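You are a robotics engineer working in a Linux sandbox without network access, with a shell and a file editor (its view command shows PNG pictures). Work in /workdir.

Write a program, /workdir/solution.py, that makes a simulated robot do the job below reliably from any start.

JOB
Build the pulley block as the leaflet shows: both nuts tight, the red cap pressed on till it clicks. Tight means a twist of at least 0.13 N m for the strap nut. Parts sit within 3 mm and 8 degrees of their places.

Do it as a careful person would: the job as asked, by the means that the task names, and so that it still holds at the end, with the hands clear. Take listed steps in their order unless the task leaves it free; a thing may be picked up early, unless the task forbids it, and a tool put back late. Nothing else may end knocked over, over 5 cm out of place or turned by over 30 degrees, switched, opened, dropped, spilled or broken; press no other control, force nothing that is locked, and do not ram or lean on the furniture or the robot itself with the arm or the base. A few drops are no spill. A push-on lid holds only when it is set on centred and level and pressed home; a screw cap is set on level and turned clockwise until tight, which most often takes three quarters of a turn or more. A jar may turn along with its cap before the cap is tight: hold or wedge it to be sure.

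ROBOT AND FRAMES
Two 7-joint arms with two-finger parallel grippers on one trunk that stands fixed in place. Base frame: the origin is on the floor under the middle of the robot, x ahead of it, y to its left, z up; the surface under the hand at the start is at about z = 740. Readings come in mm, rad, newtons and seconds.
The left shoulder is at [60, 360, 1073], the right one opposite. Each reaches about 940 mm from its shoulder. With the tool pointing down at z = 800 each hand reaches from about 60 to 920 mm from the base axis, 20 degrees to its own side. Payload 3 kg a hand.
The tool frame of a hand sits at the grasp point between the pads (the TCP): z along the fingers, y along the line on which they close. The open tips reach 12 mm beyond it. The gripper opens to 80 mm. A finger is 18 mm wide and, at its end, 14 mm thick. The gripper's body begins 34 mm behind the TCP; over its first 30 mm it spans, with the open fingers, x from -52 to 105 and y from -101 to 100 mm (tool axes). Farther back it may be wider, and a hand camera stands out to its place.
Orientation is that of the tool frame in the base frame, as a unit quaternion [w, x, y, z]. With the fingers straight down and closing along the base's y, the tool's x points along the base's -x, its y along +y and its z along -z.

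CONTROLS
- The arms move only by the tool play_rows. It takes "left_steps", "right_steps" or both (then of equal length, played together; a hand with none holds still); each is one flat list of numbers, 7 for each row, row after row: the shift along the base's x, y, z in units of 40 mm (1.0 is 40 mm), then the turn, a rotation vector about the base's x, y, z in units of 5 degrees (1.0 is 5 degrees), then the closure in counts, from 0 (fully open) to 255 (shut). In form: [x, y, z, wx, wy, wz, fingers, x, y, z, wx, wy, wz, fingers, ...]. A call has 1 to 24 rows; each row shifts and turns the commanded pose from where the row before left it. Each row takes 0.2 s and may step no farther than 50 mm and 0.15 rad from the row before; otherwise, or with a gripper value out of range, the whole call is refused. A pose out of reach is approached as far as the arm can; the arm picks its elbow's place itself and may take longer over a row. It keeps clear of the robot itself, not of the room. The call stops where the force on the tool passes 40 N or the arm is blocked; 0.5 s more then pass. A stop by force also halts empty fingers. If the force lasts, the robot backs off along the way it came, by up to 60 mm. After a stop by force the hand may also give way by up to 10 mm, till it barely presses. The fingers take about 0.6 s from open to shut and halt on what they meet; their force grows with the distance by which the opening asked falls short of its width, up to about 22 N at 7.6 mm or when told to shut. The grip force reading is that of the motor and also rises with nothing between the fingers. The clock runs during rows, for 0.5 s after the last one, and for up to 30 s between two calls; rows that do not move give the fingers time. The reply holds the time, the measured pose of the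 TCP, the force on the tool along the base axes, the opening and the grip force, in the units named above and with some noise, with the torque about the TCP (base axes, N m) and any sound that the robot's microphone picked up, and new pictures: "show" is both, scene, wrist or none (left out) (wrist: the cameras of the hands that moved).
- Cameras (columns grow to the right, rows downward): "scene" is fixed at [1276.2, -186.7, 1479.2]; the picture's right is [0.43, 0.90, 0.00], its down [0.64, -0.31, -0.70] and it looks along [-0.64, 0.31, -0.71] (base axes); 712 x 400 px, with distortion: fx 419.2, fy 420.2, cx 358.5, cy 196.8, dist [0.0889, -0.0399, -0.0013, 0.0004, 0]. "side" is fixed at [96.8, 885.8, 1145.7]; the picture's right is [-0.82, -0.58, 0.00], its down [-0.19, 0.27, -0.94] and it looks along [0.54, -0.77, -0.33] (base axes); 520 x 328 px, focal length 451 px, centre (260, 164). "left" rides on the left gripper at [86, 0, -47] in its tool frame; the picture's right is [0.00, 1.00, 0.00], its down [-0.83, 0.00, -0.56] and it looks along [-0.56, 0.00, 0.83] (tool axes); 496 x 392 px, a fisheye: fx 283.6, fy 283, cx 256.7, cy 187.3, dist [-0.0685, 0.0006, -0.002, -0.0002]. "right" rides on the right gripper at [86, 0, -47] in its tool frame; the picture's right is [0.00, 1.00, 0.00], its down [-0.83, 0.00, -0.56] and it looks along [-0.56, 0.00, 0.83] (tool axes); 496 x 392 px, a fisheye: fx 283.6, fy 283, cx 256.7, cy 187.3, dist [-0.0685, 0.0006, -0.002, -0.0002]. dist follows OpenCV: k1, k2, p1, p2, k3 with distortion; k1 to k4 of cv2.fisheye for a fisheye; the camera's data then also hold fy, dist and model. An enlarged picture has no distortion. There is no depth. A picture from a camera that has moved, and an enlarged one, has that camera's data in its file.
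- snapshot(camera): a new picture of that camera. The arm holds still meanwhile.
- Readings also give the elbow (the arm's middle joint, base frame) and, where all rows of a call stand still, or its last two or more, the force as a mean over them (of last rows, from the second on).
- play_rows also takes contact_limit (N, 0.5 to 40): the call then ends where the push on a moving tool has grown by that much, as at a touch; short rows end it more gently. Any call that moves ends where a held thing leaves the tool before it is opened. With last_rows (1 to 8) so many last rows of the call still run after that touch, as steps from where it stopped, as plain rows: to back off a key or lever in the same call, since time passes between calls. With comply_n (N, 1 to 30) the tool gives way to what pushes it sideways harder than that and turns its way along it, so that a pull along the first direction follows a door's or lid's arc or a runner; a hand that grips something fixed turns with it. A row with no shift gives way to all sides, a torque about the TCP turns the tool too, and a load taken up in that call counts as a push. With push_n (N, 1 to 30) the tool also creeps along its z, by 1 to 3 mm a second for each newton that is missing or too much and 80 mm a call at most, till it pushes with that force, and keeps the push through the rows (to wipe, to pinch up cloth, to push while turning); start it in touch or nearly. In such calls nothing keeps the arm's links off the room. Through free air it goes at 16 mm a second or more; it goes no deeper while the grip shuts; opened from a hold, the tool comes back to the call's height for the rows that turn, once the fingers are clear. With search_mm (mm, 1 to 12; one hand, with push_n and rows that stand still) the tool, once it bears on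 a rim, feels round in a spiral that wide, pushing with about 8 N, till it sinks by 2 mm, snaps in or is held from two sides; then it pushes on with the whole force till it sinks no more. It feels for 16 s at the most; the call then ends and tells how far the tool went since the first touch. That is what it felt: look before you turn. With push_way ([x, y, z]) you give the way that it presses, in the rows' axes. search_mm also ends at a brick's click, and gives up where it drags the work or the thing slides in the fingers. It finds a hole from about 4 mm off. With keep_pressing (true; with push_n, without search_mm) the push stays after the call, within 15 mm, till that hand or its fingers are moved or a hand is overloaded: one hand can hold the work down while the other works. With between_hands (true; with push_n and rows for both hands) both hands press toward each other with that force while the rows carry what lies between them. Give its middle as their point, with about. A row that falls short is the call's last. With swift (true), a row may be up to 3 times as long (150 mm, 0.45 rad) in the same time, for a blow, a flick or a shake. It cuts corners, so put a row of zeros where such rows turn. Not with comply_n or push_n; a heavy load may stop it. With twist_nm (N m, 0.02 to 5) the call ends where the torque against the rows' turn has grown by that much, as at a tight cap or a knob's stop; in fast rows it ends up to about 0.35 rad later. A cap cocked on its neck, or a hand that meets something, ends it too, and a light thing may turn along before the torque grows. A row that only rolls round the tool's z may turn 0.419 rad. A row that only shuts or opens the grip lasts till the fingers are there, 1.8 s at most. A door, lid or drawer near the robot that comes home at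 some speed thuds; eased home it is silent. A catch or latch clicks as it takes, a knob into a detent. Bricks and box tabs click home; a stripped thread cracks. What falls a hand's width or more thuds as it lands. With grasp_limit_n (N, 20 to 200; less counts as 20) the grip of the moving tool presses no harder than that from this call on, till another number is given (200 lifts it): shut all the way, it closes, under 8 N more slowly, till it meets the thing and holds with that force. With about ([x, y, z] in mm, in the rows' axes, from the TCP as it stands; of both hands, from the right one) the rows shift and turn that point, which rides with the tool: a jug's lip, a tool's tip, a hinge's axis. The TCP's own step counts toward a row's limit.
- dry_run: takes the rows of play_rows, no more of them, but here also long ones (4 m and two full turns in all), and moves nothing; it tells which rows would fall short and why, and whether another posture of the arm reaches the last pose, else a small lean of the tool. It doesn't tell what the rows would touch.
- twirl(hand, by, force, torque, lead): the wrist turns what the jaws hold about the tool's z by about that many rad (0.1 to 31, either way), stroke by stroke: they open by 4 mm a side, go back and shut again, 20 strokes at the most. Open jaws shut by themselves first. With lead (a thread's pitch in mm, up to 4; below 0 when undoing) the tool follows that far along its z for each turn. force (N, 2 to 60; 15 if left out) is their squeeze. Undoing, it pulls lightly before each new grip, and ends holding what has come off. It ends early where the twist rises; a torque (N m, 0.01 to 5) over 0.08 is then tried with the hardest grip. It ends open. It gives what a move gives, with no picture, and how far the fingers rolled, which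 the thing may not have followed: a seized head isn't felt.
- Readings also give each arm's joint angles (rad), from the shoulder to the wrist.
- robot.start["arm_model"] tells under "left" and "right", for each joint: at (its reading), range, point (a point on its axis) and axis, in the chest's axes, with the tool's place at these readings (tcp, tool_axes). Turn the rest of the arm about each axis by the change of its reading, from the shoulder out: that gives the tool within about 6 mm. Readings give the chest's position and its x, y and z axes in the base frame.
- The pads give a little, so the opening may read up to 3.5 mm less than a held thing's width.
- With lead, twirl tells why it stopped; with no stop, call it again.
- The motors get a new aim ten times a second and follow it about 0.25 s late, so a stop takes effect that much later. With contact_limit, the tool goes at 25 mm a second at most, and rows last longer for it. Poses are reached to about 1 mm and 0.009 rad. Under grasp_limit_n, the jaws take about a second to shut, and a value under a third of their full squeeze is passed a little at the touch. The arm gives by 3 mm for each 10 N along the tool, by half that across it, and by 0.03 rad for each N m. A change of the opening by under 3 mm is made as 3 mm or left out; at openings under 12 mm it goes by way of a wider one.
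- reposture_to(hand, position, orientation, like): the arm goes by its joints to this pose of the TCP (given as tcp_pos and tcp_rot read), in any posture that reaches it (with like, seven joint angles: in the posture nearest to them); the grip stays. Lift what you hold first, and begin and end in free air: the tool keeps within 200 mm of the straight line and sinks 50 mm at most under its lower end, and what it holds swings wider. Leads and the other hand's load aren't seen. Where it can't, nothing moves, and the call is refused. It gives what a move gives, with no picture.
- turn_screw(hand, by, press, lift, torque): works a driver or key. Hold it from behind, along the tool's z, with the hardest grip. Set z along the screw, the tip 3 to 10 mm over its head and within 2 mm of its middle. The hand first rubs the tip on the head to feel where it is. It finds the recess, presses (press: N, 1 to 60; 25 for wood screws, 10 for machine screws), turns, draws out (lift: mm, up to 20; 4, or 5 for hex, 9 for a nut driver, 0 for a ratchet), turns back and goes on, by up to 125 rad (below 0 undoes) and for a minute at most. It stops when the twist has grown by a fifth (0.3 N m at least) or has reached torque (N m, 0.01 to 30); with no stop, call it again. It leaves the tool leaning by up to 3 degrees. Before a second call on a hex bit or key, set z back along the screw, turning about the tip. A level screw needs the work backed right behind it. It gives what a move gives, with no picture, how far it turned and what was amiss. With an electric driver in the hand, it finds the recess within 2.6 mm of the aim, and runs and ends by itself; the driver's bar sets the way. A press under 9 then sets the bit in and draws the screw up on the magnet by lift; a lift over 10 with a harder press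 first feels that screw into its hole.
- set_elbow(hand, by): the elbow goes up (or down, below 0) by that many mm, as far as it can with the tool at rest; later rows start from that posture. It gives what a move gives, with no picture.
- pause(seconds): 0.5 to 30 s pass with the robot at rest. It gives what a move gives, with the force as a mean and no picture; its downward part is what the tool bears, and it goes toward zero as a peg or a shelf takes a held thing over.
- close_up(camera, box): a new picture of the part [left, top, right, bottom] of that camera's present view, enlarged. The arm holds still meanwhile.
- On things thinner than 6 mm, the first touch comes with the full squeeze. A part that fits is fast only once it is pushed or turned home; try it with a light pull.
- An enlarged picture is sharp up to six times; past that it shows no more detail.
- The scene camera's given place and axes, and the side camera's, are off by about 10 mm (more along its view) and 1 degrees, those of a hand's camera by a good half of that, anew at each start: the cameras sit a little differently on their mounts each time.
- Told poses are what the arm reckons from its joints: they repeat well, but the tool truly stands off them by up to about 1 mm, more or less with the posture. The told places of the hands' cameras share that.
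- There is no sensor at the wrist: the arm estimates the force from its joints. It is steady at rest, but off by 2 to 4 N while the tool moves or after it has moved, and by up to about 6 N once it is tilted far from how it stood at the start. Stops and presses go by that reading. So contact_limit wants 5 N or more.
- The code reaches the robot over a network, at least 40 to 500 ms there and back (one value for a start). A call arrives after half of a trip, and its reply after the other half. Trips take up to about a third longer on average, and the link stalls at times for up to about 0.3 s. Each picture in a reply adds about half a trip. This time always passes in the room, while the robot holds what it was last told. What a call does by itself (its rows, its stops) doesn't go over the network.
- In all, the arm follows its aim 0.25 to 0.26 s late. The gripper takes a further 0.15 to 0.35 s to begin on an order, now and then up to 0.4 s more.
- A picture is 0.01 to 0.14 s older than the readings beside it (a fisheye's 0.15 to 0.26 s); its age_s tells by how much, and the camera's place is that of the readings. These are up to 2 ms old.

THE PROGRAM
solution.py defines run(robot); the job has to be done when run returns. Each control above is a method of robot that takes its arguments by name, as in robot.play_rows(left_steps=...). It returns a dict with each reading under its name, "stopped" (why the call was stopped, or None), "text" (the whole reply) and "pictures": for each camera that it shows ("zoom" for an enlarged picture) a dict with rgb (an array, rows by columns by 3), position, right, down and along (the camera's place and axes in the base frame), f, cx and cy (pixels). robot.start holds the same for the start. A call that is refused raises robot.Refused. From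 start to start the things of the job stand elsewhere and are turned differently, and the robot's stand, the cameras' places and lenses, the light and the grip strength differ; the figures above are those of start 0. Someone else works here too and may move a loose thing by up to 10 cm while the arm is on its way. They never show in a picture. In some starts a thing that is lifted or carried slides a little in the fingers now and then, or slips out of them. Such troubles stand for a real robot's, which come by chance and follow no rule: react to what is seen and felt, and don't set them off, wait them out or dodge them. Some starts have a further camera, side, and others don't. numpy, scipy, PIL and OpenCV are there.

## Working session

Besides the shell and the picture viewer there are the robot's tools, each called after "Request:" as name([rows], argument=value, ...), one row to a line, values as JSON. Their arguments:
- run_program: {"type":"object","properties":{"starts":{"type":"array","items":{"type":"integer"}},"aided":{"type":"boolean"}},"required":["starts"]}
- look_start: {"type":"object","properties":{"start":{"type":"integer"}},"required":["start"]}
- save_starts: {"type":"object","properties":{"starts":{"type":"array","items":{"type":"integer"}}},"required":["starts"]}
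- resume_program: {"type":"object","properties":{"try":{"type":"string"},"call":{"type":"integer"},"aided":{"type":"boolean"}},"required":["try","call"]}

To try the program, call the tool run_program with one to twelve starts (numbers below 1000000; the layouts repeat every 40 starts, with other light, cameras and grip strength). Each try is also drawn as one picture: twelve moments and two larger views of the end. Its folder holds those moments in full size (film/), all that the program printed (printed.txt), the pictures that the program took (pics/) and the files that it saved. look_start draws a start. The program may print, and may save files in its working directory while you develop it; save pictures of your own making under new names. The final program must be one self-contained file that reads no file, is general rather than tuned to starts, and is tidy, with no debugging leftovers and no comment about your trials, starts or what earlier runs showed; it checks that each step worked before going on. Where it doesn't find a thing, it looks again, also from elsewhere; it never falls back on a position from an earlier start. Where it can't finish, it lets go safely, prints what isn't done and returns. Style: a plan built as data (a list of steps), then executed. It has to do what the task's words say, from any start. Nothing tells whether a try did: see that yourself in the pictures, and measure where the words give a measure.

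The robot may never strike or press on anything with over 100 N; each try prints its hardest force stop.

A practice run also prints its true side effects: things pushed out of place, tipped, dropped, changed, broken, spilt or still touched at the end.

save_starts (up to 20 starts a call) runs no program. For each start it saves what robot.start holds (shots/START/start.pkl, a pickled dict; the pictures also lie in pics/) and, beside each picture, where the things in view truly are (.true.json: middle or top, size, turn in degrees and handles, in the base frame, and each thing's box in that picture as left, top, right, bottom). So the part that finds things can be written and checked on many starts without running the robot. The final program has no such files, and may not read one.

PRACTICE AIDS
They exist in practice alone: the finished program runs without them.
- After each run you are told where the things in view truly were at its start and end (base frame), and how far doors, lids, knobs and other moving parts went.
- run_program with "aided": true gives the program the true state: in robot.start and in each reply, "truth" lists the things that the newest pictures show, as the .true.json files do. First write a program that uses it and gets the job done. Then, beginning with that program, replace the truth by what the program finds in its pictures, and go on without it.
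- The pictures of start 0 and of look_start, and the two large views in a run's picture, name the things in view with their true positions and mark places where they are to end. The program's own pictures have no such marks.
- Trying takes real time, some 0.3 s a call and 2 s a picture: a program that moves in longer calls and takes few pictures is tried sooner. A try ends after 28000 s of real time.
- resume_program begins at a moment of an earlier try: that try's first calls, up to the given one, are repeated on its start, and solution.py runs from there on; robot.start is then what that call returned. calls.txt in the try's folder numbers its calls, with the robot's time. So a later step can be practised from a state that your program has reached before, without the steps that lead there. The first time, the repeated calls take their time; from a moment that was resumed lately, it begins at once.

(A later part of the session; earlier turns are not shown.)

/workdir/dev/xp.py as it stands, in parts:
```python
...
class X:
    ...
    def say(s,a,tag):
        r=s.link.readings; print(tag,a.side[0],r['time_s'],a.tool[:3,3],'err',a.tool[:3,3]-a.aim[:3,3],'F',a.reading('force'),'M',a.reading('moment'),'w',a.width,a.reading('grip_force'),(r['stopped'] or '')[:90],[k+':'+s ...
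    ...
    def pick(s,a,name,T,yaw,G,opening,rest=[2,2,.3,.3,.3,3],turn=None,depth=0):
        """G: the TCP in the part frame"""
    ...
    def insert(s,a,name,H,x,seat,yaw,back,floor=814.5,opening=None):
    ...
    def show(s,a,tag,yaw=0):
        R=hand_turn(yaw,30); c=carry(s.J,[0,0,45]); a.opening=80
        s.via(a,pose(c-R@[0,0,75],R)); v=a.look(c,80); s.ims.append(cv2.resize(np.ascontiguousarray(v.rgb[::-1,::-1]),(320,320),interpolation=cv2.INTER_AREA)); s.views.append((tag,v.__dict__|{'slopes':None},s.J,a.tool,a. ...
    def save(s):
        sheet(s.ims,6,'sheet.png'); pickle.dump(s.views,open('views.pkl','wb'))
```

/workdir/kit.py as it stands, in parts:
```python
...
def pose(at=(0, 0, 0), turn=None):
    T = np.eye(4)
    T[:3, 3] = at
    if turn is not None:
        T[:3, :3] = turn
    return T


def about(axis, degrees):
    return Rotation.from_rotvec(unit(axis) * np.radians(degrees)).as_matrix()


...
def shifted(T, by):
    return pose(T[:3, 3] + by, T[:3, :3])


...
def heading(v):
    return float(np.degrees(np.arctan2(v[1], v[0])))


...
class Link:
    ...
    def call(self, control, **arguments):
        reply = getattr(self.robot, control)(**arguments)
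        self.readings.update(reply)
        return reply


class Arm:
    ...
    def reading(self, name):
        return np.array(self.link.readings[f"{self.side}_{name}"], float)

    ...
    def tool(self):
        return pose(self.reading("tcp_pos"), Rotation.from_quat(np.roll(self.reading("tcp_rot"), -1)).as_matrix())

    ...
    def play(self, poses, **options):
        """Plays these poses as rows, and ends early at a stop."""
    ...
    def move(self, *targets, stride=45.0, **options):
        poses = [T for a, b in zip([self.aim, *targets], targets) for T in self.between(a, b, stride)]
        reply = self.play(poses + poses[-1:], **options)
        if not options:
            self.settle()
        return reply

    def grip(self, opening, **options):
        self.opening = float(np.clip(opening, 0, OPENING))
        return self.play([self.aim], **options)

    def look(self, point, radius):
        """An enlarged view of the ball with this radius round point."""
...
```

Request:
resume_program(try="runs/014_start0", call=179)

```text
start 0: the program ran to its end; ended at 573 s after 119 calls; force stops 0; side effects: davit nut0 is still touched; picture: runs/015_start0/film.png
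truly, at the start (base frame, mm): bronze bush middle [556.0, 257.0, 756.0], turned 112.0 degrees; white sheave middle [597.0, 464.0, 753.0], turned -74.0 degrees; black spacer middle [617.0, 342.0, 756.0], turned -172.0 degrees; black spacer middle [611.0, 391.0, 756.0], turned 176.0 degrees; teak cheek middle [610.0, -168.0, 760.0], turned -90.0 degrees; bronze bush middle [850.0, 266.0, 756.0], turned 56.0 degrees; white sheave middle [749.0, 485.0, 747.0], turned -83.0 degrees; small becket eye middle [622.0, 129.0, 755.0], turned -174.0 degrees; large head eye middle [602.0, 64.0, 755.0], turned -168.0 degrees; teak cheek middle [715.0, -168.0, 760.0], turned -90.0 degrees; bronze bush middle [626.0, 260.0, 756.0], turned -99.0 degrees; white sheave middle [735.0, 376.0, 756.0], turned -105.0 degrees; black spacer middle [698.0, 475.0, 748.0], turned -3.0 degrees; black spacer middle [775.0, 303.0, 756.0], turned 47.0 degrees; teak cheek middle [820.0, -168.0, 760.0], turned -90.0 degrees; steel strap middle [825.0, 100.0, 759.0], turned -90.0 degrees
truly, at the end (base frame, mm): bronze bush middle [716.0, 99.0, 789.0], turned 112.0 degrees; white sheave middle [716.0, 100.0, 803.0], turned -72.0 degrees; black spacer middle [716.0, 143.0, 767.0], turned -155.0 degrees; black spacer middle [716.0, 142.0, 804.0], turned 176.0 degrees; teak cheek middle [716.0, 100.0, 778.0], turned -91.0 degrees; bronze bush middle [716.0, 99.0, 803.0], turned 57.0 degrees; white sheave middle [716.0, 99.0, 789.0], turned -80.0 degrees; small becket eye middle [716.0, 158.0, 789.0], turned 91.0 degrees; large head eye middle [644.0, 51.0, 755.0], turned -111.0 degrees; teak cheek middle [712.0, -177.0, 760.0], turned -98.0 degrees; white sheave middle [715.0, 99.0, 767.0],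 turned -109.0 degrees; black spacer middle [716.0, 55.0, 789.0], turned -113.0 degrees; black spacer middle [716.0, 56.0, 767.0], turned 47.0 degrees; teak cheek middle [716.0, 99.0, 814.0], turned -90.0 degrees; steel strap middle [716.0, 99.0, 819.0], turned -90.0 degrees; axle washer middle [567.0, 144.0, 751.0], turned 169.0 degrees
[0.25 0.03] yaw 89.9 sc 0.57 sup 0.70
 in hand moved [-0.6   0.29 -0.07] [ 0.11 -0.3   0.02]
 fit pins [715.73  99.74 748.59] tilt [ 0.1  -0.16] yaw 90.1 sc 0.56 sup 0.65
over l 527.5 [716.7  99.8 856.4] err [ 0.29 -0.01  0.52] F [0.1 1.1 0.1] M [-0.01 -0.04 -0.1 ] w 58.1 21.8  []
down l 530.0 [716.4 100.  824.7] err [ 0.24  0.09 -0.33] F [ 0.6 -1.2  1.5] M [0.23 0.12 0.04] w 58.1 21.1  []
 bottom at 68.16518144152462 seat 69.5
open l 531.2 [716.6 100.2 824.8] err [ 0.44  0.29 -0.23] F [ 0.8 -0.9  2.2] M [0.13 0.09 0.12] w 72.2 0.0  []
up l 532.7 [716.5 100.2 880.1] err [0.2  0.18 0.06] F [ 0.4 -0.2  0.8] M [0.12 0.02 0.11] w 72.2 0.1  []
 fit strap [735.87 362.83 748.83] tilt [ 0.   -0.08] yaw 90.3 sc 0.68 sup 0.84
at l 538.6 [735.5 363.2 761.8] err [-0.22  0.23 -0.02] F [-1.5 -0.8  0.8] M [ 0.17 -0.06  0.02] w 40.0 0.1  []
shut l 541.4 [735.6 363.1 761.9] err [-0.12  0.13  0.08] F [-1.  -0.9  0.9] M [ 0.21 -0.04 -0.01] w 21.8 22.5  []
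 fit strap held [716.33  38.84 869.04] tilt [-0.38 -0.11] yaw 90.2 sc 0.54 sup 0.67
 in hand moved [ 0.24 -0.13 -0.4 ] [-0.47  0.1   0.09]
 fit pins [715.83  99.92 748.77] tilt [ 0.12 -0.18] yaw 90.2 sc 0.54 sup 0.65
over l 548.5 [715.6  99.7 861.3] err [-0.23  0.01  0.52] F [ 0.  -2.   1.3] M [ 0.34 -0.05  0.12] w 21.8 21.9  []
down l 550.7 [716.3  99.5 836.6] err [ 0.36 -0.26 -0.33] F [ 0.6 -0.7 -0.3] M [ 0.26 -0.03  0.15] w 21.8 21.9  []
 bottom at 75.16498394822133 seat 76.5
open l 551.9 [716.3  99.5 836.7] err [ 0.36 -0.26 -0.23] F [ 0.6 -0.8  0.4] M [ 0.24 -0.05  0.15] w 31.6 0.0  []
up l 553.5 [716.2  99.7 879.9] err [ 0.16 -0.04 -0.06] F [ 0.8 -0.6  0.9] M [ 0.1  -0.06  0.06] w 31.6 0.1  []
 fit nut [690.01 254.3  748.47] tilt [0.24 0.03] yaw -0.1 sc 0.68 sup 0.56
at l 562.8 [689.9 255.8 771.8] err [0. 0. 0.] F [-4.9  2.8  9. ] M [-0.9  -0.36 -0.21] w 36.4 0.1  []
shut l 565.1 [690.  255.8 770.9] err [ 0.1  0.  -0.9] F [-2.9  2.6  8. ] M [-0.65 -0.21 -0.14] w 19.9 21.5  []
 fit nut held [741.65 143.93 860.47] tilt [0.91 0.1 ] yaw 0.3 sc 0.58 sup 0.57
 in hand moved [-1.13  1.1  -1.02] [1.67 0.44 0.17]
 fit pins [716.54  99.13 748.86] tilt [ 0.1  -0.04] yaw 89.9 sc 0.50 sup 0.56
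over l 570.7 [715.5 142.7 869.5] err [ 0.04 -0.05  0.12] F [ 1.1 -1.6  2.4] M [0.12 0.09 0.01] w 19.9 22.2  []
down l 572.2 [716.  142.6 863.8] err [0. 0. 0.] F [ 0.9 -0.3  3.3] M [-0.04 -0.01  0.05] w 19.9 21.8 stopped in row 4 (left hand): the force on the tool changed by as much as was asked; the c []
 bottom at 93.5312606352602 seat 80.5
```

```bash
cd /workdir && head -62 runs/015_start0/printed.txt | cut -c1-130 | grep -v '^open\|^up\|^shut'; tail -1 runs/015_start0/calls.txt
```

```text
 fit bush [850.44 265.75 749.02] tilt [0.23 0.04] yaw -0.3 sc 0.76 sup 0.76
at l 360.9 [850.7 265.6 766.9] err [ 0.11 -0.1  -0.07] F [-1.5 -2.2  2. ] M [ 0.25 -0.15 -0.01] w 40.0 0.1  []
 fit bush held [739.52  99.86 863.82] tilt [0.07 0.06] yaw -0.2 sc 0.73 sup 0.81
 in hand moved [ 0.25  0.11 -0.25] [ 0.01  0.06 -0.  ]
 fit pins [715.48  99.97 749.08] tilt [0.05 0.13] yaw 90.1 sc 0.39 sup 0.48
over l 369.1 [715.9  99.7 865.2] err [-0.07 -0.13 -0.28] F [ 1.8 -0.1  1.6] M [0.05 0.22 0.08] w 15.0 22.1  []
down l 372.4 [716.4 100.  819.6] err [ 0.41  0.19 -0.56] F [-0.4 -0.4  1.6] M [ 0.   -0.01 -0.08] w 15.0 22.0  []
 bottom at 52.937489886353546 seat 54.5
 fit sheave [597.39 462.89 746.46] tilt [-0.06 12.1 ] yaw 0.0 sc 0.73 sup 0.83
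at l 383.0 [597.4 466.2 762.2] err [ 0.02 -0.04  0.06] F [-0.4  0.6  1.1] M [-0.04 -0.06  0.06] w 72.1 0.0  []
 fit sheave held [715.54  54.99 868.94] tilt [-0.23  1.09] yaw 0.5 sc 0.61 sup 0.69
 in hand moved [-0.17  0.3   0.58] [ 0.02 -0.92  0.03]
 fit pins [715.68  99.71 748.5 ] tilt [0.09 0.07] yaw 90.2 sc 0.48 sup 0.66
over l 393.2 [715.1 100.1 864.5] err [-0.28  0.28  0.14] F [-0.5 -0.9  1.6] M [ 0.06 -0.05  0.06] w 53.7 22.0  []
down l 396.5 [716.   99.6 827. ] err [0. 0. 0.] F [ 1.2 -1.  -0.4] M [0.15 0.05 0.1 ] w 53.7 22.3 stopped in row 13 (left hand): t
 bottom at 61.74175277677921 seat 54.5
 fit spacer [611.31 391.59 749.07] tilt [-0.01  0.08] yaw -0.7 sc 0.73 sup 0.68
at l 405.9 [611.1 391.5 767.2] err [-0.12 -0.07  0.08] F [-0.3 -0.8  2.4] M [ 0.27 -0.05  0.14] w 39.8 0.1  []
 fit spacer held [740.33 144.02 863.28] tilt [0.07 0.09] yaw -0.7 sc 0.83 sup 0.83
 in hand moved [ 0.34  0.16 -0.11] [-0.1  -0.04  0.  ]
 fit pins [715.66  99.77 748.7 ] tilt [0.09 0.11] yaw 90.2 sc 0.53 sup 0.59
over l 414.4 [715.  143.8 866. ] err [-0.42  0.06  0.22] F [ 0.4 -0.4  1.1] M [ 0.14 -0.17 -0.02] w 17.2 21.9  []
down l 417.8 [715.5 143.9 821.8] err [-0.13  0.28  1.66] F [-0.3 -2.6  6.4] M [0.25 0.14 0.1 ] w 17.2 21.8  []
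 bottom at 55.07863959433496 seat 54.5
 fit lying [701.81 461.25 748.73] tilt [ 0.75 57.29] yaw 5.7 sc 0.70 sup 0.68
[0.01 1.   0.  ]
lying l 432.0 [701.6 473.1 756.6] err [-0.21  0.21  0.22] F [-2.1  0.5  1.7] M [ 0.15 -0.09  0.3 ] w 16.2 21.2  []
set l 439.0 [660.  345.4 766. ] err [0. 0. 0.] F [ 2.4 -1.6  3.1] M [0.34 0.38 0.12] w 16.2 22.2 stopped in row 5 (left hand): the
 fit spacer [663.7  344.66 749.17] tilt [-0.08  0.04] yaw -0.1 sc 0.70 sup 0.68
at l 446.9 [663.7 344.6 767.6] err [ 0.02 -0.05  0.26] F [ 0.1 -2.3  2.1] M [ 0.22 -0.05  0.02] w 40.0 0.0  []
 fit spacer held [740.6   55.9  864.19] tilt [ 0.11 -0.01] yaw -0.2 sc 0.74 sup 0.81
 in hand moved [ 0.2   0.21 -0.52] [-0.28  0.19 -0.  ]
 fit pins [715.43  99.2  748.72] tilt [0.11 0.15] yaw 90.1 sc 0.56 sup 0.67
over l 455.5 [715.9  54.6 866. ] err [ 0.09 -0.4   0.15] F [-0.1 -0.3  0.8] M [ 0.01 -0.03  0.05] w 16.2 21.8  []
down l 458.8 [716.2  55.  821.8] err [ 0.54 -0.15  1.55] F [-1.  -1.2  6.3] M [ 0.39 -0.07  0.06] w 16.2 21.7  []
 bottom at 55.164508803413014 seat 54.5
 fit cheek [ 820.16 -167.25  756.91] tilt [0.42 0.32] yaw 90.3 sc 0.56 sup 0.74
at r 477.0 [ 820.1 -167.3  764.8] err [-0.07 -0.06 -0.06] F [0.5 1.1 2. ] M [-0.18  0.07  0.1 ] w 80.1 0.0  []
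set r 485.2 [ 609.9 -167.8  764.8] err [0. 0. 0.] F [2.1 0.2 0.9] M [-0.03  0.11  0.12] w 58.3 22.4 stopped in row 5 (right hand):
 fit cap [861.48 -71.5  749.22] tilt [-0.23  0.02] yaw 0.4 sc 0.81 sup 0.81
at r 495.9 [858.6 -72.4 766. ] err [ 0.25 -0.02  0.26] F [0.1 0.  2.6] M [0.02 0.05 0.04] w 34.2 0.1  []
set r 503.1 [686.8 -90.1 767.1] err [0. 0. 0.] F [-0.4  0.4  2.4] M [-0.02 -0.03  0.08] w 18.0 22.0 stopped in row 5 (right hand):
 fit cheek [ 610.47 -168.38  756.48] tilt [ 0.13 -0.11] yaw 90.0 sc 0.61 sup 0.79
at l 517.5 [ 611.2 -168.7  764.6] err [ 0.43 -0.18  0.07] F [-0.8 -1.1  1.2] M [ 0.27 -0.13 -0.03] w 80.1 0.0  []
 fit cheek held [716.06  38.44 868.76] tilt [0.25 0.03] yaw 89.9 sc 0.57 sup 0.70
 in hand moved [-0.6   0.29 -0.07] [ 0.11 -0.3   0.02]
 fit pins [715.73  99.74 748.59] tilt [ 0.1  -0.16] yaw 90.1 sc 0.56 sup 0.65
298 572.5 s close_up
```

View /workdir/runs/015_start0/sheet.png

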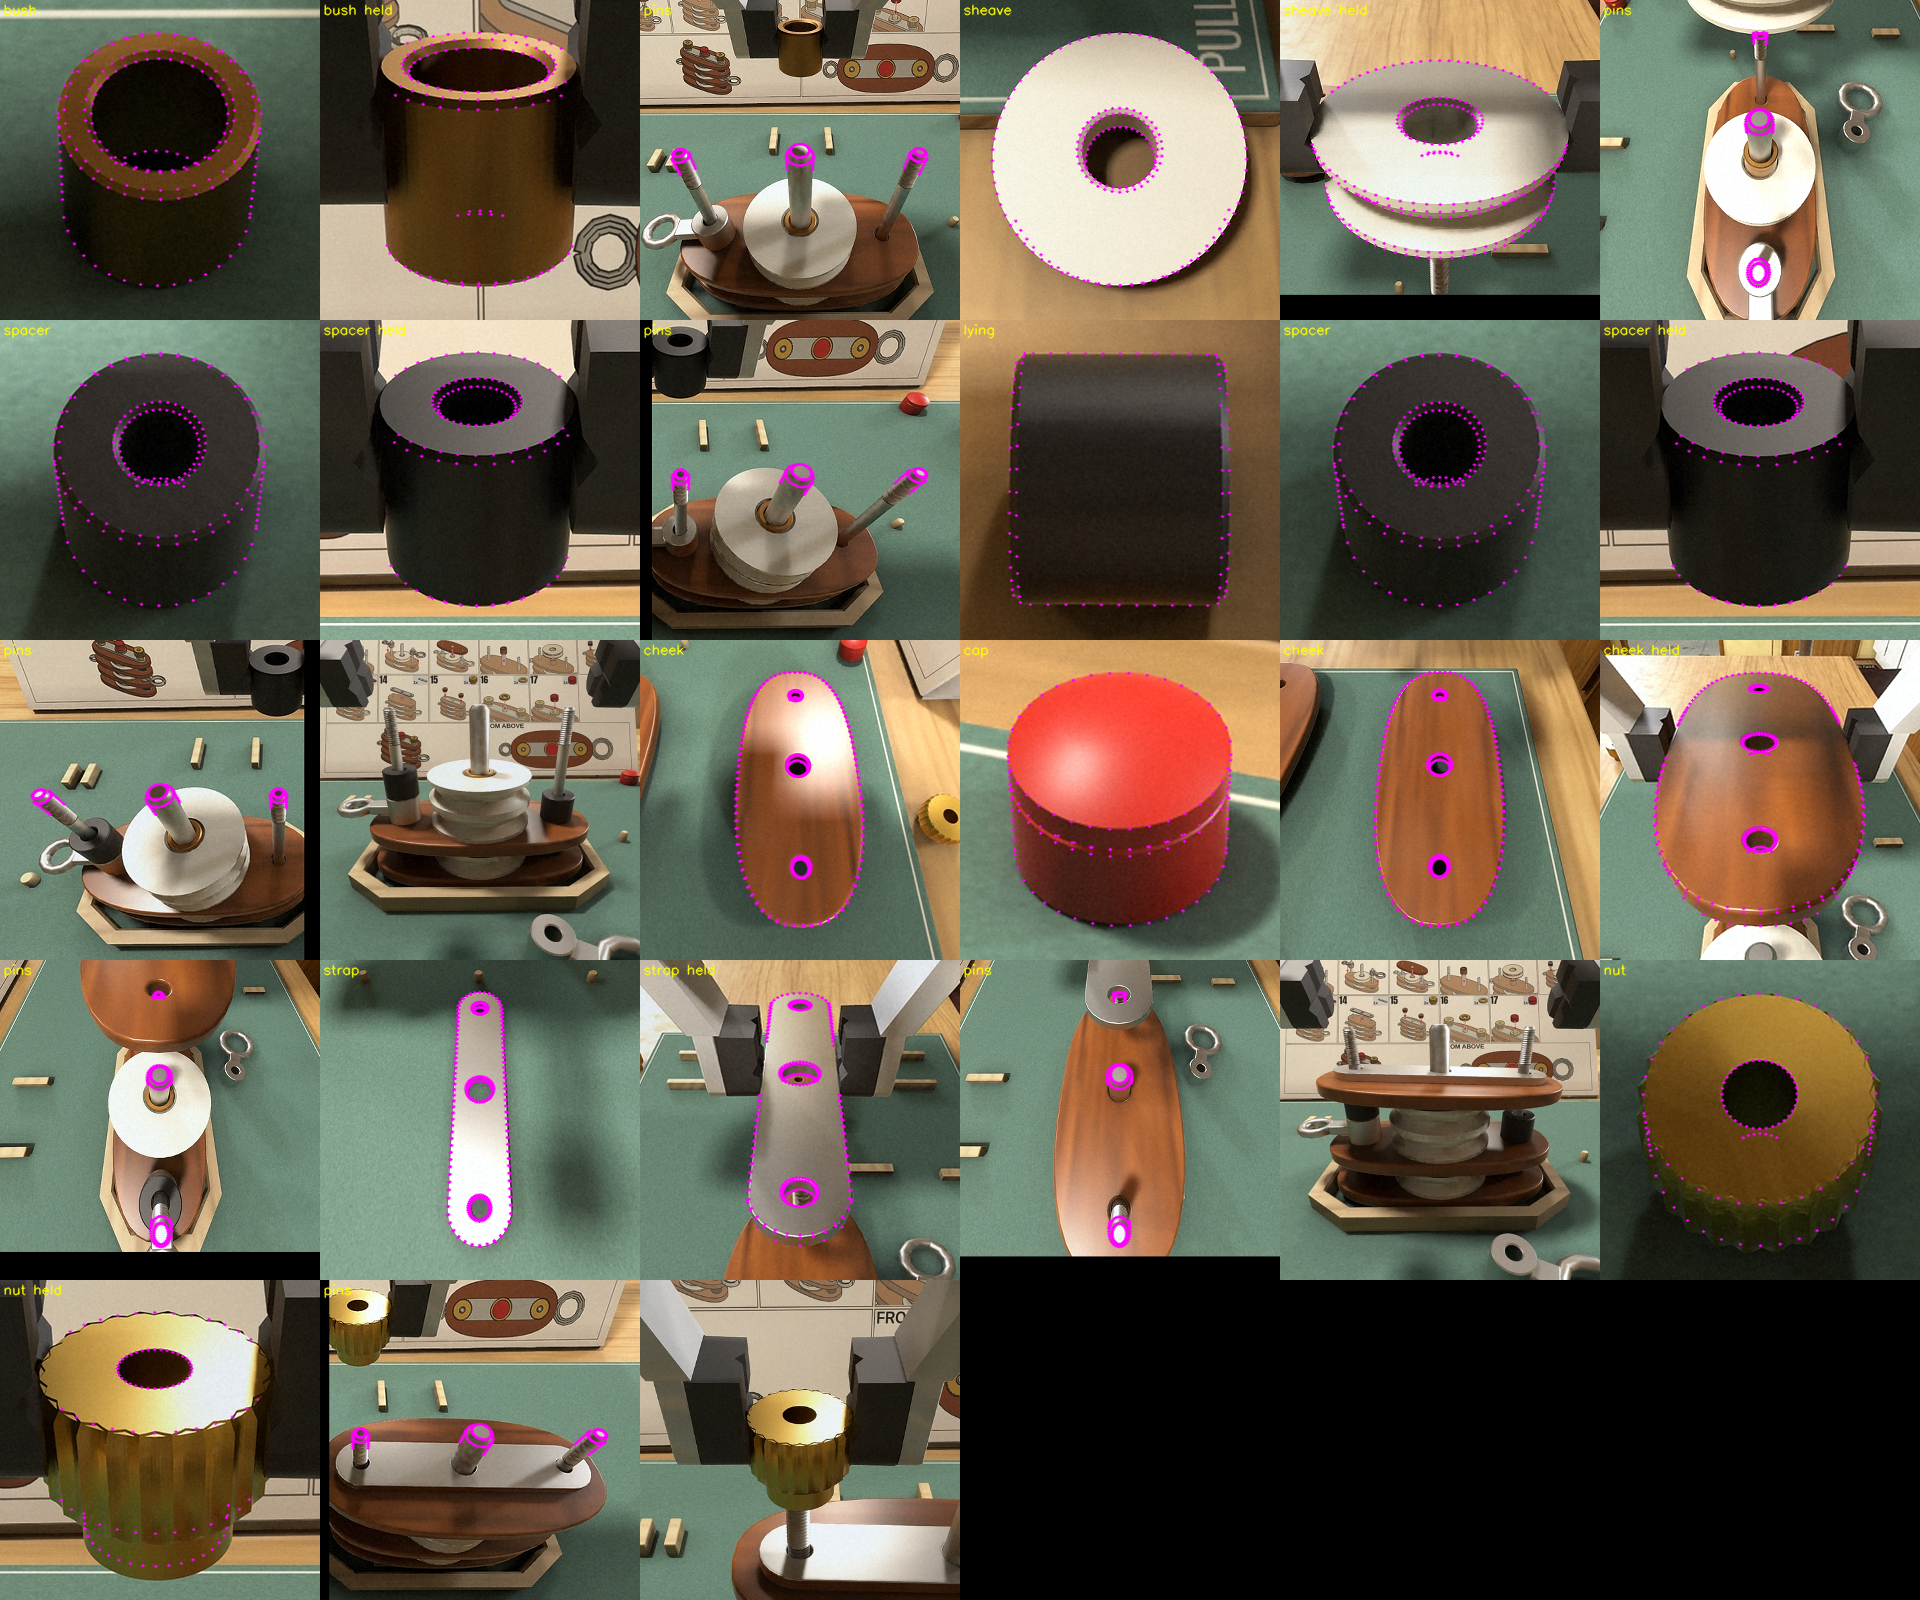

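```bash
cd /workdir && cat > solution.py <<'E'
import sys; sys.path[:0]=['/workdir','/workdir/dev']
from xp import *
def extra(r): return {k:v for k,v in r.items() if not any(k.endswith(e) for e in('pos','rot','force','moment','width','elbow','text','pictures','position','axes','angles')) and not k.startswith('right')}
def run(robot):
    x=X(robot); L,R=x.L,x.R; L.opening=0; x.J=pose((716.3,99.3,749),about(UP,90))
    def shot(): x.ims.append(cv2.resize(L.look(L.tool[:3,3]-[0,0,15],30).rgb[::-1,::-1].copy(),(320,320)))
    try:
        shot(); x.say(L,'start')
        r=L.play([L.aim]*8,push_n=4); x.say(L,'push'); print(extra(r)); L.aim=L.tool; shot()
        for i in range(6):
            r=x.link.call('twirl',hand='left',by=6.3 if i==0 else 31,force=15,torque=0.2,lead=1.0); x.say(L,'twirl'); print(extra(r),heading(-L.tool[:3,0])); shot()
        L.aim=L.tool; L.opening=40; L.move(shifted(L.aim,[0,0,50]))
        x.show(L,'n')
        H=x.pick(L,'washer',pose((567,144,749)),0,[0,0,13],40)
        x.insert(L,'washer',H,0,72,90,[25,0,20],opening=32)
        H=x.pick(L,'cap',pose((690,-90,749)),-90,[0,0,15],36)
        x.insert(L,'cap',H,0,76,-90,[25,0,20]); shot()
        for i in range(12):
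            r=L.play([shifted(L.aim,[0,0,-1.5]),shifted(L.aim,[0,0,-1.5]),shifted(L.aim,[0,0,-1.5])]); x.say(L,'press'); print(extra(r))
            if L.reading('force')[2]>30: break
        shot()
    finally: x.save()
E
```

```text
(no output)
```

Request:
resume_program(try="runs/015_start0", call=298)

```text
start 0: the program ran to its end; ended at 826 s after 55 calls; force stops 0; side effects: davit cap is still touched; picture: runs/016_start0/film.png
truly, at the start (base frame, mm): bronze bush middle [556.0, 257.0, 756.0], turned 112.0 degrees; white sheave middle [597.0, 464.0, 753.0], turned -74.0 degrees; black spacer middle [617.0, 342.0, 756.0], turned -172.0 degrees; black spacer middle [611.0, 391.0, 756.0], turned 176.0 degrees; teak cheek middle [610.0, -168.0, 760.0], turned -90.0 degrees; bronze bush middle [850.0, 266.0, 756.0], turned 56.0 degrees; white sheave middle [749.0, 485.0, 747.0], turned -83.0 degrees; small becket eye middle [622.0, 129.0, 755.0], turned -174.0 degrees; large head eye middle [602.0, 64.0, 755.0], turned -168.0 degrees; teak cheek middle [715.0, -168.0, 760.0], turned -90.0 degrees; bronze bush middle [626.0, 260.0, 756.0], turned -99.0 degrees; white sheave middle [735.0, 376.0, 756.0], turned -105.0 degrees; black spacer middle [698.0, 475.0, 748.0], turned -3.0 degrees; black spacer middle [775.0, 303.0, 756.0], turned 47.0 degrees; teak cheek middle [820.0, -168.0, 760.0], turned -90.0 degrees; steel strap middle [825.0, 100.0, 759.0], turned -90.0 degrees
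truly, at the end (base frame, mm): bronze bush middle [716.0, 99.0, 789.0], turned 108.0 degrees; white sheave middle [715.0, 99.0, 803.0], turned -78.0 degrees; black spacer middle [719.0, 142.0, 767.0], turned -159.0 degrees; black spacer middle [719.0, 143.0, 804.0], turned 175.0 degrees; teak cheek middle [715.0, 99.0, 778.0], turned -95.0 degrees; bronze bush middle [716.0, 99.0, 803.0], turned 52.0 degrees; white sheave middle [715.0, 99.0, 789.0], turned -84.0 degrees; small becket eye middle [719.0, 157.0, 789.0], turned 88.0 degrees; large head eye middle [644.0, 51.0, 755.0], turned -111.0 degrees; teak cheek middle [713.0, -177.0, 760.0], turned -98.0 degrees; white sheave middle [715.0, 99.0, 767.0], turned -113.0 degrees; black spacer middle [713.0, 55.0, 789.0], turned -117.0 degrees; black spacer middle [712.0, 56.0, 768.0], turned 43.0 degrees; teak cheek middle [716.0, 99.0, 814.0], turned -95.0 degrees; steel strap middle [716.0, 99.0, 820.0], turned -95.0 degrees; axle washer middle [716.0, 99.0, 824.0], turned -114.0 degrees
oints allow a turn about the tool's z of": [2.967, -3.665]}
press l 811.8 [716.   98.5 851.7] err [ 0.1 -0.1  2.9] F [-3.5 -0.6  6.6] M [ 0.06 -0.15  0.15] w 18.2 21.9  []
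{'stopped': None, 'time_s': 811.8, "left joints allow a turn about the tool's z of": [2.967, -3.665]}
press l 813.1 [716.   98.5 851.6] err [ 0.1 -0.1  4.3] F [-3.4 -0.2  9.6] M [ 0.11 -0.12  0.17] w 18.2 22.5  []
{'stopped': None, 'time_s': 813.1, "left joints allow a turn about the tool's z of": [2.967, -3.665]}
press l 814.5 [716.   98.5 851.6] err [ 0.1 -0.1  5.8] F [-4.1  0.1 11.4] M [ 0.09 -0.13  0.16] w 18.2 22.0  []
{'stopped': None, 'time_s': 814.5, "left joints allow a turn about the tool's z of": [2.967, -3.665]}
press l 815.9 [716.   98.4 851.6] err [ 0.1 -0.2  7.3] F [-4.9  0.6 13.3] M [ 0.13 -0.14  0.19] w 18.2 21.8  []
{'stopped': None, 'time_s': 815.9, "left joints allow a turn about the tool's z of": [2.967, -3.665]}
press l 817.2 [716.1  98.3 851.5] err [ 0.2 -0.3  8.7] F [-6.5  1.2 16.8] M [ 0.1  -0.11  0.15] w 18.2 22.1  []
{'stopped': None, 'time_s': 817.2, "left joints allow a turn about the tool's z of": [2.967, -3.665]}
press l 818.5 [716.2  98.2 851.5] err [ 0.3 -0.4 10.2] F [-7.1  1.6 18.6] M [ 0.11 -0.09  0.17] w 18.2 22.1  []
{'stopped': None, 'time_s': 818.5, "left joints allow a turn about the tool's z of": [2.967, -3.665]}
press l 819.9 [716.   98.4 850.6] err [ 0.1 -0.2 10.8] F [-8.5  2.3 20.5] M [ 0.14 -0.14  0.19] w 18.2 22.1  ['heard:snap']
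{'stopped': None, 'time_s': 819.9, "left joints allow a turn about the tool's z of": [2.967, -3.665], 'heard': 'snap'}
press l 821.2 [716.1  98.3 850.6] err [ 0.2 -0.3 12.3] F [-8.9  2.2 22. ] M [ 0.13 -0.15  0.21] w 18.2 22.3  ['heard:snap']
{'stopped': None, 'time_s': 821.2, "left joints allow a turn about the tool's z of": [2.967, -3.665]}
press l 822.6 [716.2  98.2 850.5] err [ 0.3 -0.4 13.7] F [-10.2   2.9  25.6] M [ 0.11 -0.14  0.2 ] w 18.2 22.3  ['heard:snap']
{'stopped': None, 'time_s': 822.6, "left joints allow a turn about the tool's z of": [2.967, -3.665]}
press l 824.0 [716.4  98.1 850.5] err [ 0.5 -0.5 15.2] F [-11.    3.3  27.4] M [ 0.14 -0.13  0.2 ] w 18.2 22.2  ['heard:snap']
{'stopped': None, 'time_s': 824.0, "left joints allow a turn about the tool's z of": [2.967, -3.665]}
press l 825.4 [716.5  98.  850.5] err [ 0.6 -0.6 16.7] F [-12.4   3.9  30.9] M [ 0.17 -0.09  0.22] w 18.2 21.5  ['heard:snap']
{'stopped': None, 'time_s': 825.4, "left joints allow a turn about the tool's z of": [2.967, -3.665]}
```

```bash
cd /workdir && head -38 runs/016_start0/printed.txt | cut -c1-520 | grep -v '^open\|^up\|^shut'
```

```text
start l 573.4 [715.7 143.7 857.7] err [0. 0. 0.] F [0.7 1.7 5.1] M [0.29 0.06 0.19] w 19.9 21.5  []
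push l 576.3 [715.  143.4 857.9] err [-0.7 -0.3  0.2] F [0.3 2.1 3.8] M [0.27 0.15 0.13] w 19.9 22.0  []
{'stopped': None, 'time_s': 576.3, "left joints allow a turn about the tool's z of": [4.363, -2.269]}
twirl l 595.7 [715.1 142.7 856.8] err [ 0.1 -0.7 -1.1] F [ 1.2 -1.3 -0.5] M [0.32 0.14 0.05] w 32.0 0.0  []
{'stopped': None, 'time_s': 595.7, 'fingers rolled': 6.301, 'strokes': 3} 179.0889472493208
twirl l 665.2 [714.7 143.  854.1] err [-0.3 -0.4 -3.8] F [-0.7 -1.4  2. ] M [ 0.19 -0.18  0.19] w 32.0 0.0  []
{'stopped': None, 'time_s': 665.2, 'fingers rolled': 19.722, 'strokes': 7} 128.0465834508362
twirl l 721.1 [715.5 143.  851.3] err [ 0.5 -0.4 -6.6] F [ 0.  -0.2  2.2] M [0.19 0.02 0.27] w 32.0 0.1 the twist at the wrist rose to the torque asked for []
{'stopped': 'the twist at the wrist rose to the torque asked for', 'time_s': 721.1, 'fingers rolled': 11.956, 'strokes': 6} -139.76522259892533
twirl l 732.9 [715.9 142.  851.3] err [ 0.9 -1.4 -6.6] F [ 0.5 -2.1  2.1] M [ 0.21 -0.1   0.09] w 32.1 0.1 the twist at the wrist rose to the torque asked for []
{'stopped': 'the twist at the wrist rose to the torque asked for', 'time_s': 732.9, 'fingers rolled': 0.035, 'strokes': 2} -143.53020508303837
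twirl l 747.7 [718.6 142.8 851.2] err [ 3.6 -0.6 -6.7] F [-1.2 -2.5  1.9] M [ 0.28 -0.2   0.18] w 32.0 0.0 the twist at the wrist rose to the torque asked for []
{'stopped': 'the twist at the wrist rose to the torque asked for', 'time_s': 747.7, 'fingers rolled': 0.855, 'strokes': 2} -141.3187466237005
twirl l 759.5 [718.8 142.8 851.3] err [ 3.8 -0.6 -6.6] F [-0.6 -2.   2.2] M [ 0.33 -0.02  0.  ] w 32.0 0.0 the twist at the wrist rose to the torque asked for []
{'stopped': 'the twist at the wrist rose to the torque asked for', 'time_s': 759.5, 'fingers rolled': 0.017, 'strokes': 2} -142.1893668093734
 fit washer [567.29 144.2  749.18] tilt [0.04 0.01] yaw 0.0 sc 0.76 sup 0.73
at l 772.5 [567.  144.  761.7] err [-0.18 -0.12 -0.29] F [1.1 0.6 3.3] M [0.03 0.05 0.08] w 40.0 0.1  []
 fit washer held [740.77  99.34 863.97] tilt [-0.56  0.32] yaw 90.1 sc 0.77 sup 0.72
 in hand moved [-0.37  0.58 -0.7 ] [0.33 0.1  0.  ]
 fit pins [715.45  99.18 748.8 ] tilt [-0.01  0.01] yaw 89.6 sc 0.26 sup 0.31
over l 782.6 [716.   98.4 859.7] err [-0.05 -0.06 -0.01] F [-0.1 -1.7  1.8] M [0.28 0.01 0.08] w 22.4 22.4  []
down l 785.0 [715.9  97.8 834.2] err [-0.18 -0.69  2.48] F [-1.7 -0.6  5.4] M [ 0.24 -0.11 -0.09] w 22.1 22.0  []
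 bottom at 73.48087429630107 seat 72
 fit cap [691.28 -90.33 749.46] tilt [0.06 0.13] yaw 0.6 sc 0.76 sup 0.80
at l 798.4 [690.9 -90.8 764.5] err [-0.24 -0.3   0.03] F [ 1.  -1.7  2.4] M [ 0.26 -0.08  0.09] w 36.4 0.1  []
 fit cap held [740.39  98.69 863.93] tilt [-0.02  0.8 ] yaw 0.4 sc 0.73 sup 0.69
 in hand moved [-0.42 -0.4   0.33] [-0.08 -0.83  0.  ]
 fit pins [715.36  99.23 748.36] tilt [-0.01 -0.02] yaw 89.8 sc 0.20 sup 0.20
over l 806.6 [715.1  98.1 863.2] err [-0.16 -0.48  0.16] F [-0.5 -2.1  1. ] M [0.2  0.01 0.12] w 18.2 21.7  []
down l 808.6 [715.9  98.6 851.8] err [0. 0. 0.] F [-2.5 -0.6  1.8] M [ 0.07 -0.24  0.16] w 18.2 21.9 stopped in row 6 (left hand): the force on the tool changed by as much as was asked; the c []
 bottom at 87.86965417217664 seat 76
press l 810.4 [715.5  98.7 851.7] err [-0.4  0.1  1.4] F [-2.1 -0.9  4.6] M [ 0.07 -0.17  0.15] w 18.2 22.2  []
{'stopped': None, 'time_s': 810.4, "left joints allow a turn about the tool's z of": [2.967, -3.665]}
press l 811.8 [716.   98.5 851.7] err [ 0.1 -0.1  2.9] F [-3.5 -0.6  6.6] M [ 0.06 -0.15  0.15] w 18.2 21.9  []
```

View /workdir/runs/016_start0/sheet.png

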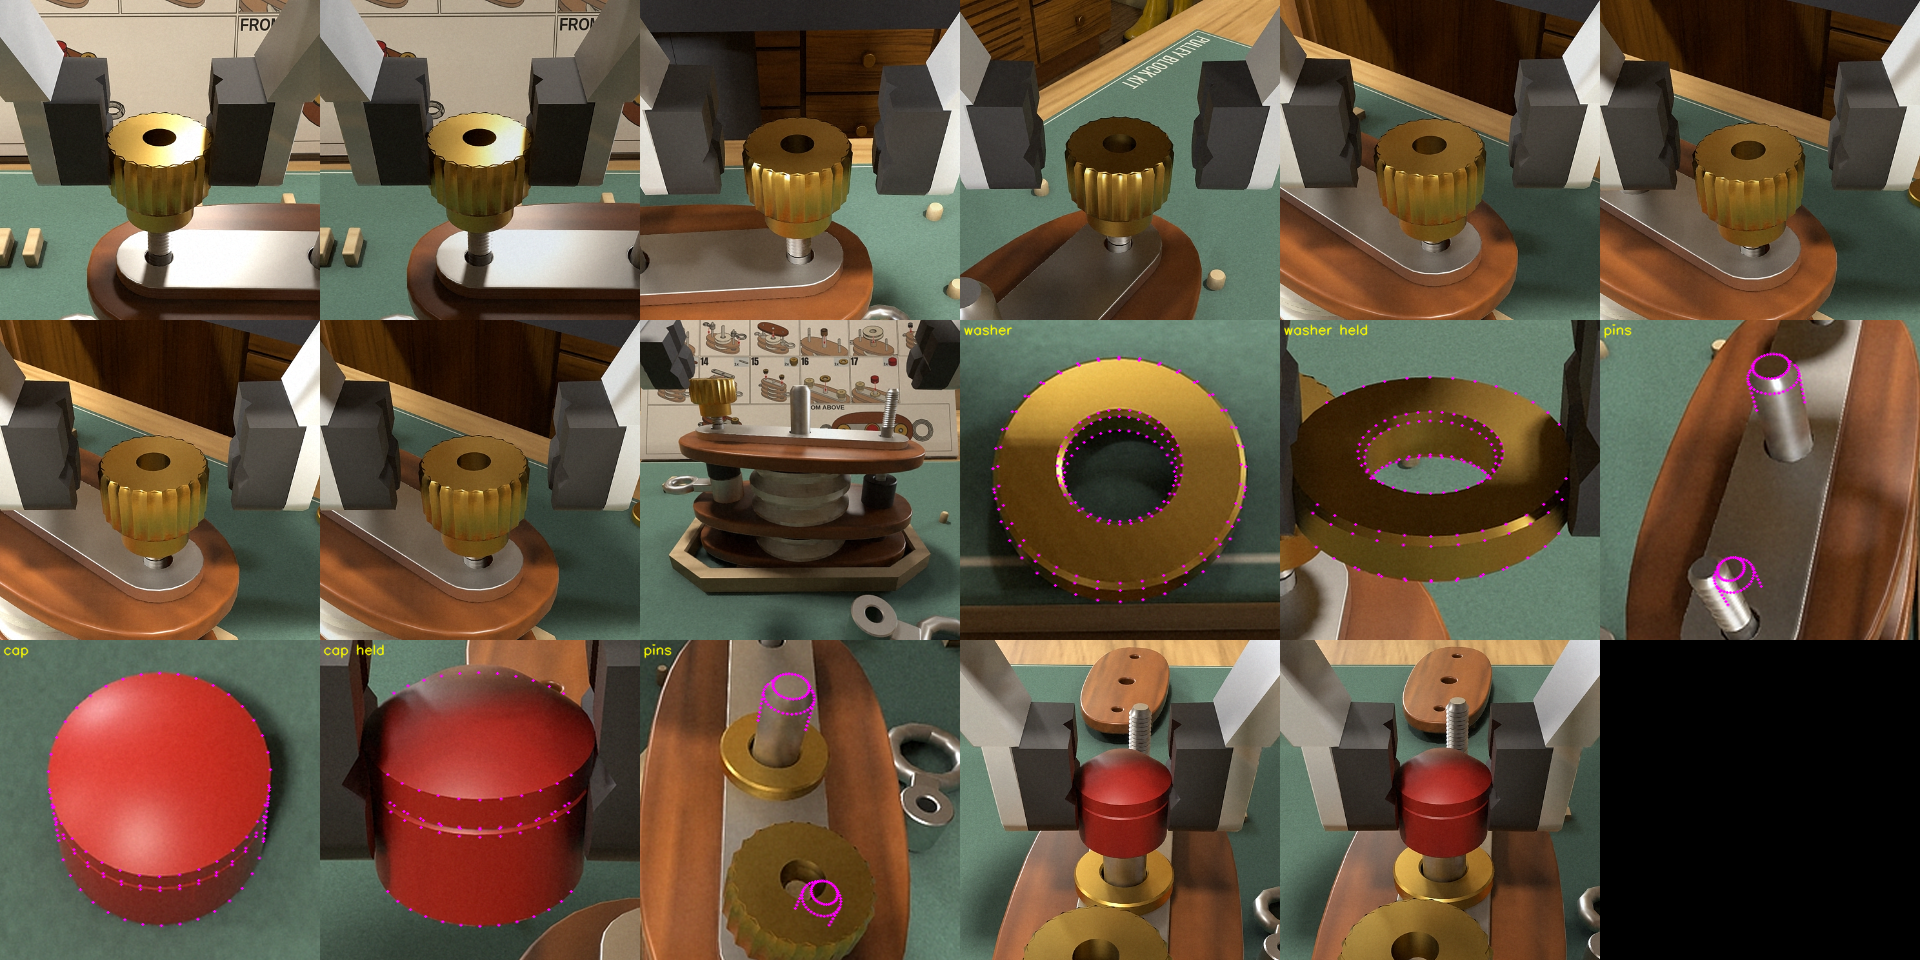

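```bash
cd /workdir && grep -n twirl runs/016_start0/calls.txt; cat > solution.py <<'E'
import sys; sys.path[:0]=['/workdir','/workdir/dev']
from xp import *
def run(robot):
    x=X(robot); L,R=x.L,x.R; L.opening=32
    def shot():
        x.ims.append(cv2.resize(L.look(L.tool[:3,3]-[0,0,15],20).rgb[::-1,::-1].copy(),(320,320)))
        print([t for t in x.link.readings.get('truth',[]) if 'nut' in t['name']])
    try:
        shot(); L.grip(0); x.say(L,'grip')
        for i in range(40):
            T=L.aim@pose((0,0,0),about(UP,2 if i<20 else 5)); r=L.play([T,T,T]); print('%.1f %.1f'%(heading(-L.aim[:3,0]),heading(-L.tool[:3,0])),L.tool[:3,3],L.reading('moment')[2],L.reading('force'),r.get('heard'))
            if i in(10,19,39): shot()
    finally: x.save()
E
```

```text
302:302 595.7 s twirl
304:304 665.2 s twirl
306:306 721.1 s twirl
308:308 732.9 s twirl
310:310 747.7 s twirl
312:312 759.5 s twirl
```

Request:
resume_program(try="runs/016_start0", call=306, aided=true)

```text
start 0: the program ran to its end; ended at 778 s after 45 calls; force stops 0; side effects: davit nut0 is still touched; picture: runs/017_start0/film.png
truly, at the start (base frame, mm): bronze bush middle [556.0, 257.0, 756.0], turned 112.0 degrees; white sheave middle [597.0, 464.0, 753.0], turned -74.0 degrees; black spacer middle [617.0, 342.0, 756.0], turned -172.0 degrees; black spacer middle [611.0, 391.0, 756.0], turned 176.0 degrees; teak cheek middle [610.0, -168.0, 760.0], turned -90.0 degrees; bronze bush middle [850.0, 266.0, 756.0], turned 56.0 degrees; white sheave middle [749.0, 485.0, 747.0], turned -83.0 degrees; small becket eye middle [622.0, 129.0, 755.0], turned -174.0 degrees; large head eye middle [602.0, 64.0, 755.0], turned -168.0 degrees; teak cheek middle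 [715.0, -168.0, 760.0], turned -90.0 degrees; bronze bush middle [626.0, 260.0, 756.0], turned -99.0 degrees; white sheave middle [735.0, 376.0, 756.0], turned -105.0 degrees; black spacer middle [698.0, 475.0, 748.0], turned -3.0 degrees; black spacer middle [775.0, 303.0, 756.0], turned 47.0 degrees; teak cheek middle [820.0, -168.0, 760.0], turned -90.0 degrees; steel strap middle [825.0, 100.0, 759.0], turned -90.0 degrees
truly, at the end (base frame, mm): white sheave middle [723.0, 91.0, 809.0], turned -81.0 degrees; black spacer middle [724.0, 139.0, 780.0], turned -162.0 degrees; black spacer middle [729.0, 133.0, 816.0], turned 172.0 degrees; teak cheek middle [719.0, 94.0, 785.0], turned -98.0 degrees; white sheave middle [721.0, 93.0, 796.0], turned -88.0 degrees; small becket eye middle [729.0, 150.0, 804.0], turned 82.0 degrees; large head eye middle [644.0, 51.0, 755.0], turned -111.0 degrees; teak cheek middle [713.0, -177.0, 760.0], turned -98.0 degrees; white sheave middle [718.0, 95.0, 774.0], turned -116.0 degrees; black spacer middle [715.0, 49.0, 790.0], turned -121.0 degrees; black spacer middle [712.0, 53.0, 769.0], turned 40.0 degrees; teak cheek middle [724.0, 89.0, 820.0], turned -98.0 degrees; steel strap middle [725.0, 88.0, 826.0], turned -98.0 degrees; axle washer middle [567.0, 144.0, 751.0], turned 169.0 degrees; strap nut middle [732.0, 129.0, 850.0], turned -29.0 degrees; strap nut middle [891.0, -191.0, 749.0], turned -32.0 degrees
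, 144.0, 838.0], 'size': [22.0, 22.0, 17.0], 'yaw': -28.0, 'tilt': 1, 'foot_top_z': [830.0, 847.0]}, {'name': 'strap nut', 'centre': [891.0, -191.0, 749.0], 'size': [22.0, 22.0, 17.0], 'yaw': -32.0, 'tilt': 0, 'foot_top_z': [740.0, 757.0]}]
-163.6 -163.4 [715.3 142.  851.4] 0.18 [-0.5 -1.9  1.6] None
-165.6 -165.6 [715.4 142.5 851.4] 0.2 [ 0. -2.  2.] None
-167.6 -167.7 [715.5 142.4 851.4] 0.24 [-0.4 -2.2  1.9] None
-169.6 -169.8 [715.1 142.5 851.4] 0.19 [ 0.1 -1.7  1.1] None
-171.6 -171.6 [715.1 142.5 851.3] 0.27 [-1.1 -0.5  1.2] None
-173.6 -173.9 [715.2 142.6 851.3] -0.01 [-1.4 -0.5  1.9] None
-175.6 -175.8 [715.  142.7 851.3] 0.03 [-0.5 -0.1  2. ] None
-177.6 -178.0 [715.  142.9 851.3] 0.08 [-0.4  0.2  1.9] None
-179.6 -179.6 [714.7 143.  851.2] -0.03 [-1.   0.8  2.1] None
[{'name': 'strap nut', 'centre': [719.0, 143.0, 838.0], 'size': [22.0, 22.0, 17.0], 'yaw': -28.0, 'tilt': 0, 'foot_top_z': [830.0, 847.0]}, {'name': 'strap nut', 'centre': [891.0, -191.0, 749.0], 'size': [22.0, 22.0, 17.0], 'yaw': -32.0, 'tilt': 0, 'foot_top_z': [740.0, 757.0]}]
175.4 175.3 [714.5 143.3 851.2] 0.14 [-0.3  0.4  2.3] None
170.4 170.9 [714.9 143.7 851.6] 0.27 [-2.9  2.7  2.8] None
165.4 165.8 [714.6 144.1 851.8] 0.35 [-3.6  2.9  2.5] None
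160.4 160.6 [714.4 144.8 851.9] 0.24 [-3.6  2.1  2.4] None
155.4 155.8 [715.  145.4 852.5] 0.32 [-3.8  3.6  5.4] None
150.4 150.5 [715.3 145.3 853.2] 0.12 [-1.9  3.6  5.2] None
145.1 145.1 [714.5 142.9 851.8] 0.19 [-1.5  0.7  1.8] None
140.1 140.2 [715.5 143.9 851.5] 0.04 [-1.1  1.3  1.8] None
135.1 135.2 [715.2 144.4 851.6] -0.01 [-1.6  1.5  1.1] None
130.1 130.0 [715.4 144.9 852. ] 0.15 [-1.2  3.2  1.9] None
125.1 125.5 [715.1 145.1 852.5] 0.17 [-0.8  3.6  2.4] None
120.1 120.3 [715.6 145.6 852.7] 0.1 [-0.8  4.4  2.4] None
115.1 115.4 [716.2 145.8 853.6] 0.09 [-0.4  6.4  3.1] None
110.1 110.6 [716.3 146.2 854. ] 0.14 [0.4 6.6 4.6] None
105.1 105.4 [715.9 145.3 854.8] 0.21 [0.6 5.8 7.4] None
100.1 100.5 [715.9 145.2 854. ] 0.03 [0.9 5.  7.4] None
98.4 98.4 [715.7 145.8 853.3] 0.12 [0.3 4.3 5.9] None
98.4 98.4 [716.2 145.6 853.2] 0.26 [0.  3.4 4.9] None
98.4 98.4 [716.2 145.6 853.2] 0.25 [0.1 3.8 5.1] None
98.4 98.4 [716.2 145.6 853.1] 0.27 [0.  3.9 5.1] None
[{'name': 'strap nut', 'centre': [732.0, 129.0, 850.0], 'size': [22.0, 22.0, 17.0], 'yaw': -29.0, 'tilt': 11, 'foot_top_z': [839.0, 861.0]}, {'name': 'strap nut', 'centre': [891.0, -191.0, 749.0], 'size': [22.0, 22.0, 17.0], 'yaw': -32.0, 'tilt': 0, 'foot_top_z': [740.0, 757.0]}]
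```

```bash
cd /workdir && head -18 runs/017_start0/printed.txt | cut -c1-330
```

```text
[{'name': 'strap nut', 'centre': [718.0, 144.0, 838.0], 'size': [22.0, 22.0, 17.0], 'yaw': -26.0, 'tilt': 0, 'foot_top_z': [830.0, 847.0]}, {'name': 'strap nut', 'centre': [891.0, -191.0, 749.0], 'size': [22.0, 22.0, 17.0], 'yaw': -32.0, 'tilt': 0, 'foot_top_z': [740.0, 757.0]}]
grip l 722.8 [715.6 142.6 851.7] err [ 0.1 -0.4  0.1] F [ 1.  -1.5  2.6] M [0.22 0.08 0.26] w 19.9 21.6  []
-141.7 -141.5 [715.7 142.6 851.7] 0.31 [ 1.1 -1.9  2.8] None
-143.7 -143.5 [715.3 142.3 851.8] 0.36 [ 1.5 -1.9  3.1] None
-145.7 -145.7 [715.3 142.3 852. ] 0.41 [ 1.3 -2.9  2.7] None
-147.7 -147.5 [715.5 142.3 851.9] 0.31 [ 1.  -1.9  2.2] None
-149.7 -149.6 [715.8 142.8 851.8] 0.19 [ 0.7 -3.7  2.2] None
-151.7 -151.3 [715.9 142.8 851.7] 0.32 [ 0.7 -1.6  2.2] None
-153.7 -153.6 [715.7 142.6 851.7] 0.18 [ 0.9 -1.1  2.3] None
-155.7 -155.5 [715.5 142.4 851.7] 0.16 [ 0.4 -0.5  2.7] None
-157.6 -157.7 [715.1 142.4 851.6] 0.31 [ 0.7 -1.2  2.3] None
-159.6 -159.6 [715.1 142.3 851.6] 0.31 [ 0.3 -0.6  2.4] None
-161.6 -161.5 [715.3 142.2 851.4] 0.11 [-0.5 -1.4  2.2] None
[{'name': 'strap nut', 'centre': [718.0, 144.0, 838.0], 'size': [22.0, 22.0, 17.0], 'yaw': -28.0, 'tilt': 1, 'foot_top_z': [830.0, 847.0]}, {'name': 'strap nut', 'centre': [891.0, -191.0, 749.0], 'size': [22.0, 22.0, 17.0], 'yaw': -32.0, 'tilt': 0, 'foot_top_z': [740.0, 757.0]}]
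-163.6 -163.4 [715.3 142.  851.4] 0.18 [-0.5 -1.9  1.6] None
-165.6 -165.6 [715.4 142.5 851.4] 0.2 [ 0. -2.  2.] None
-167.6 -167.7 [715.5 142.4 851.4] 0.24 [-0.4 -2.2  1.9] None
-169.6 -169.8 [715.1 142.5 851.4] 0.19 [ 0.1 -1.7  1.1] None
```

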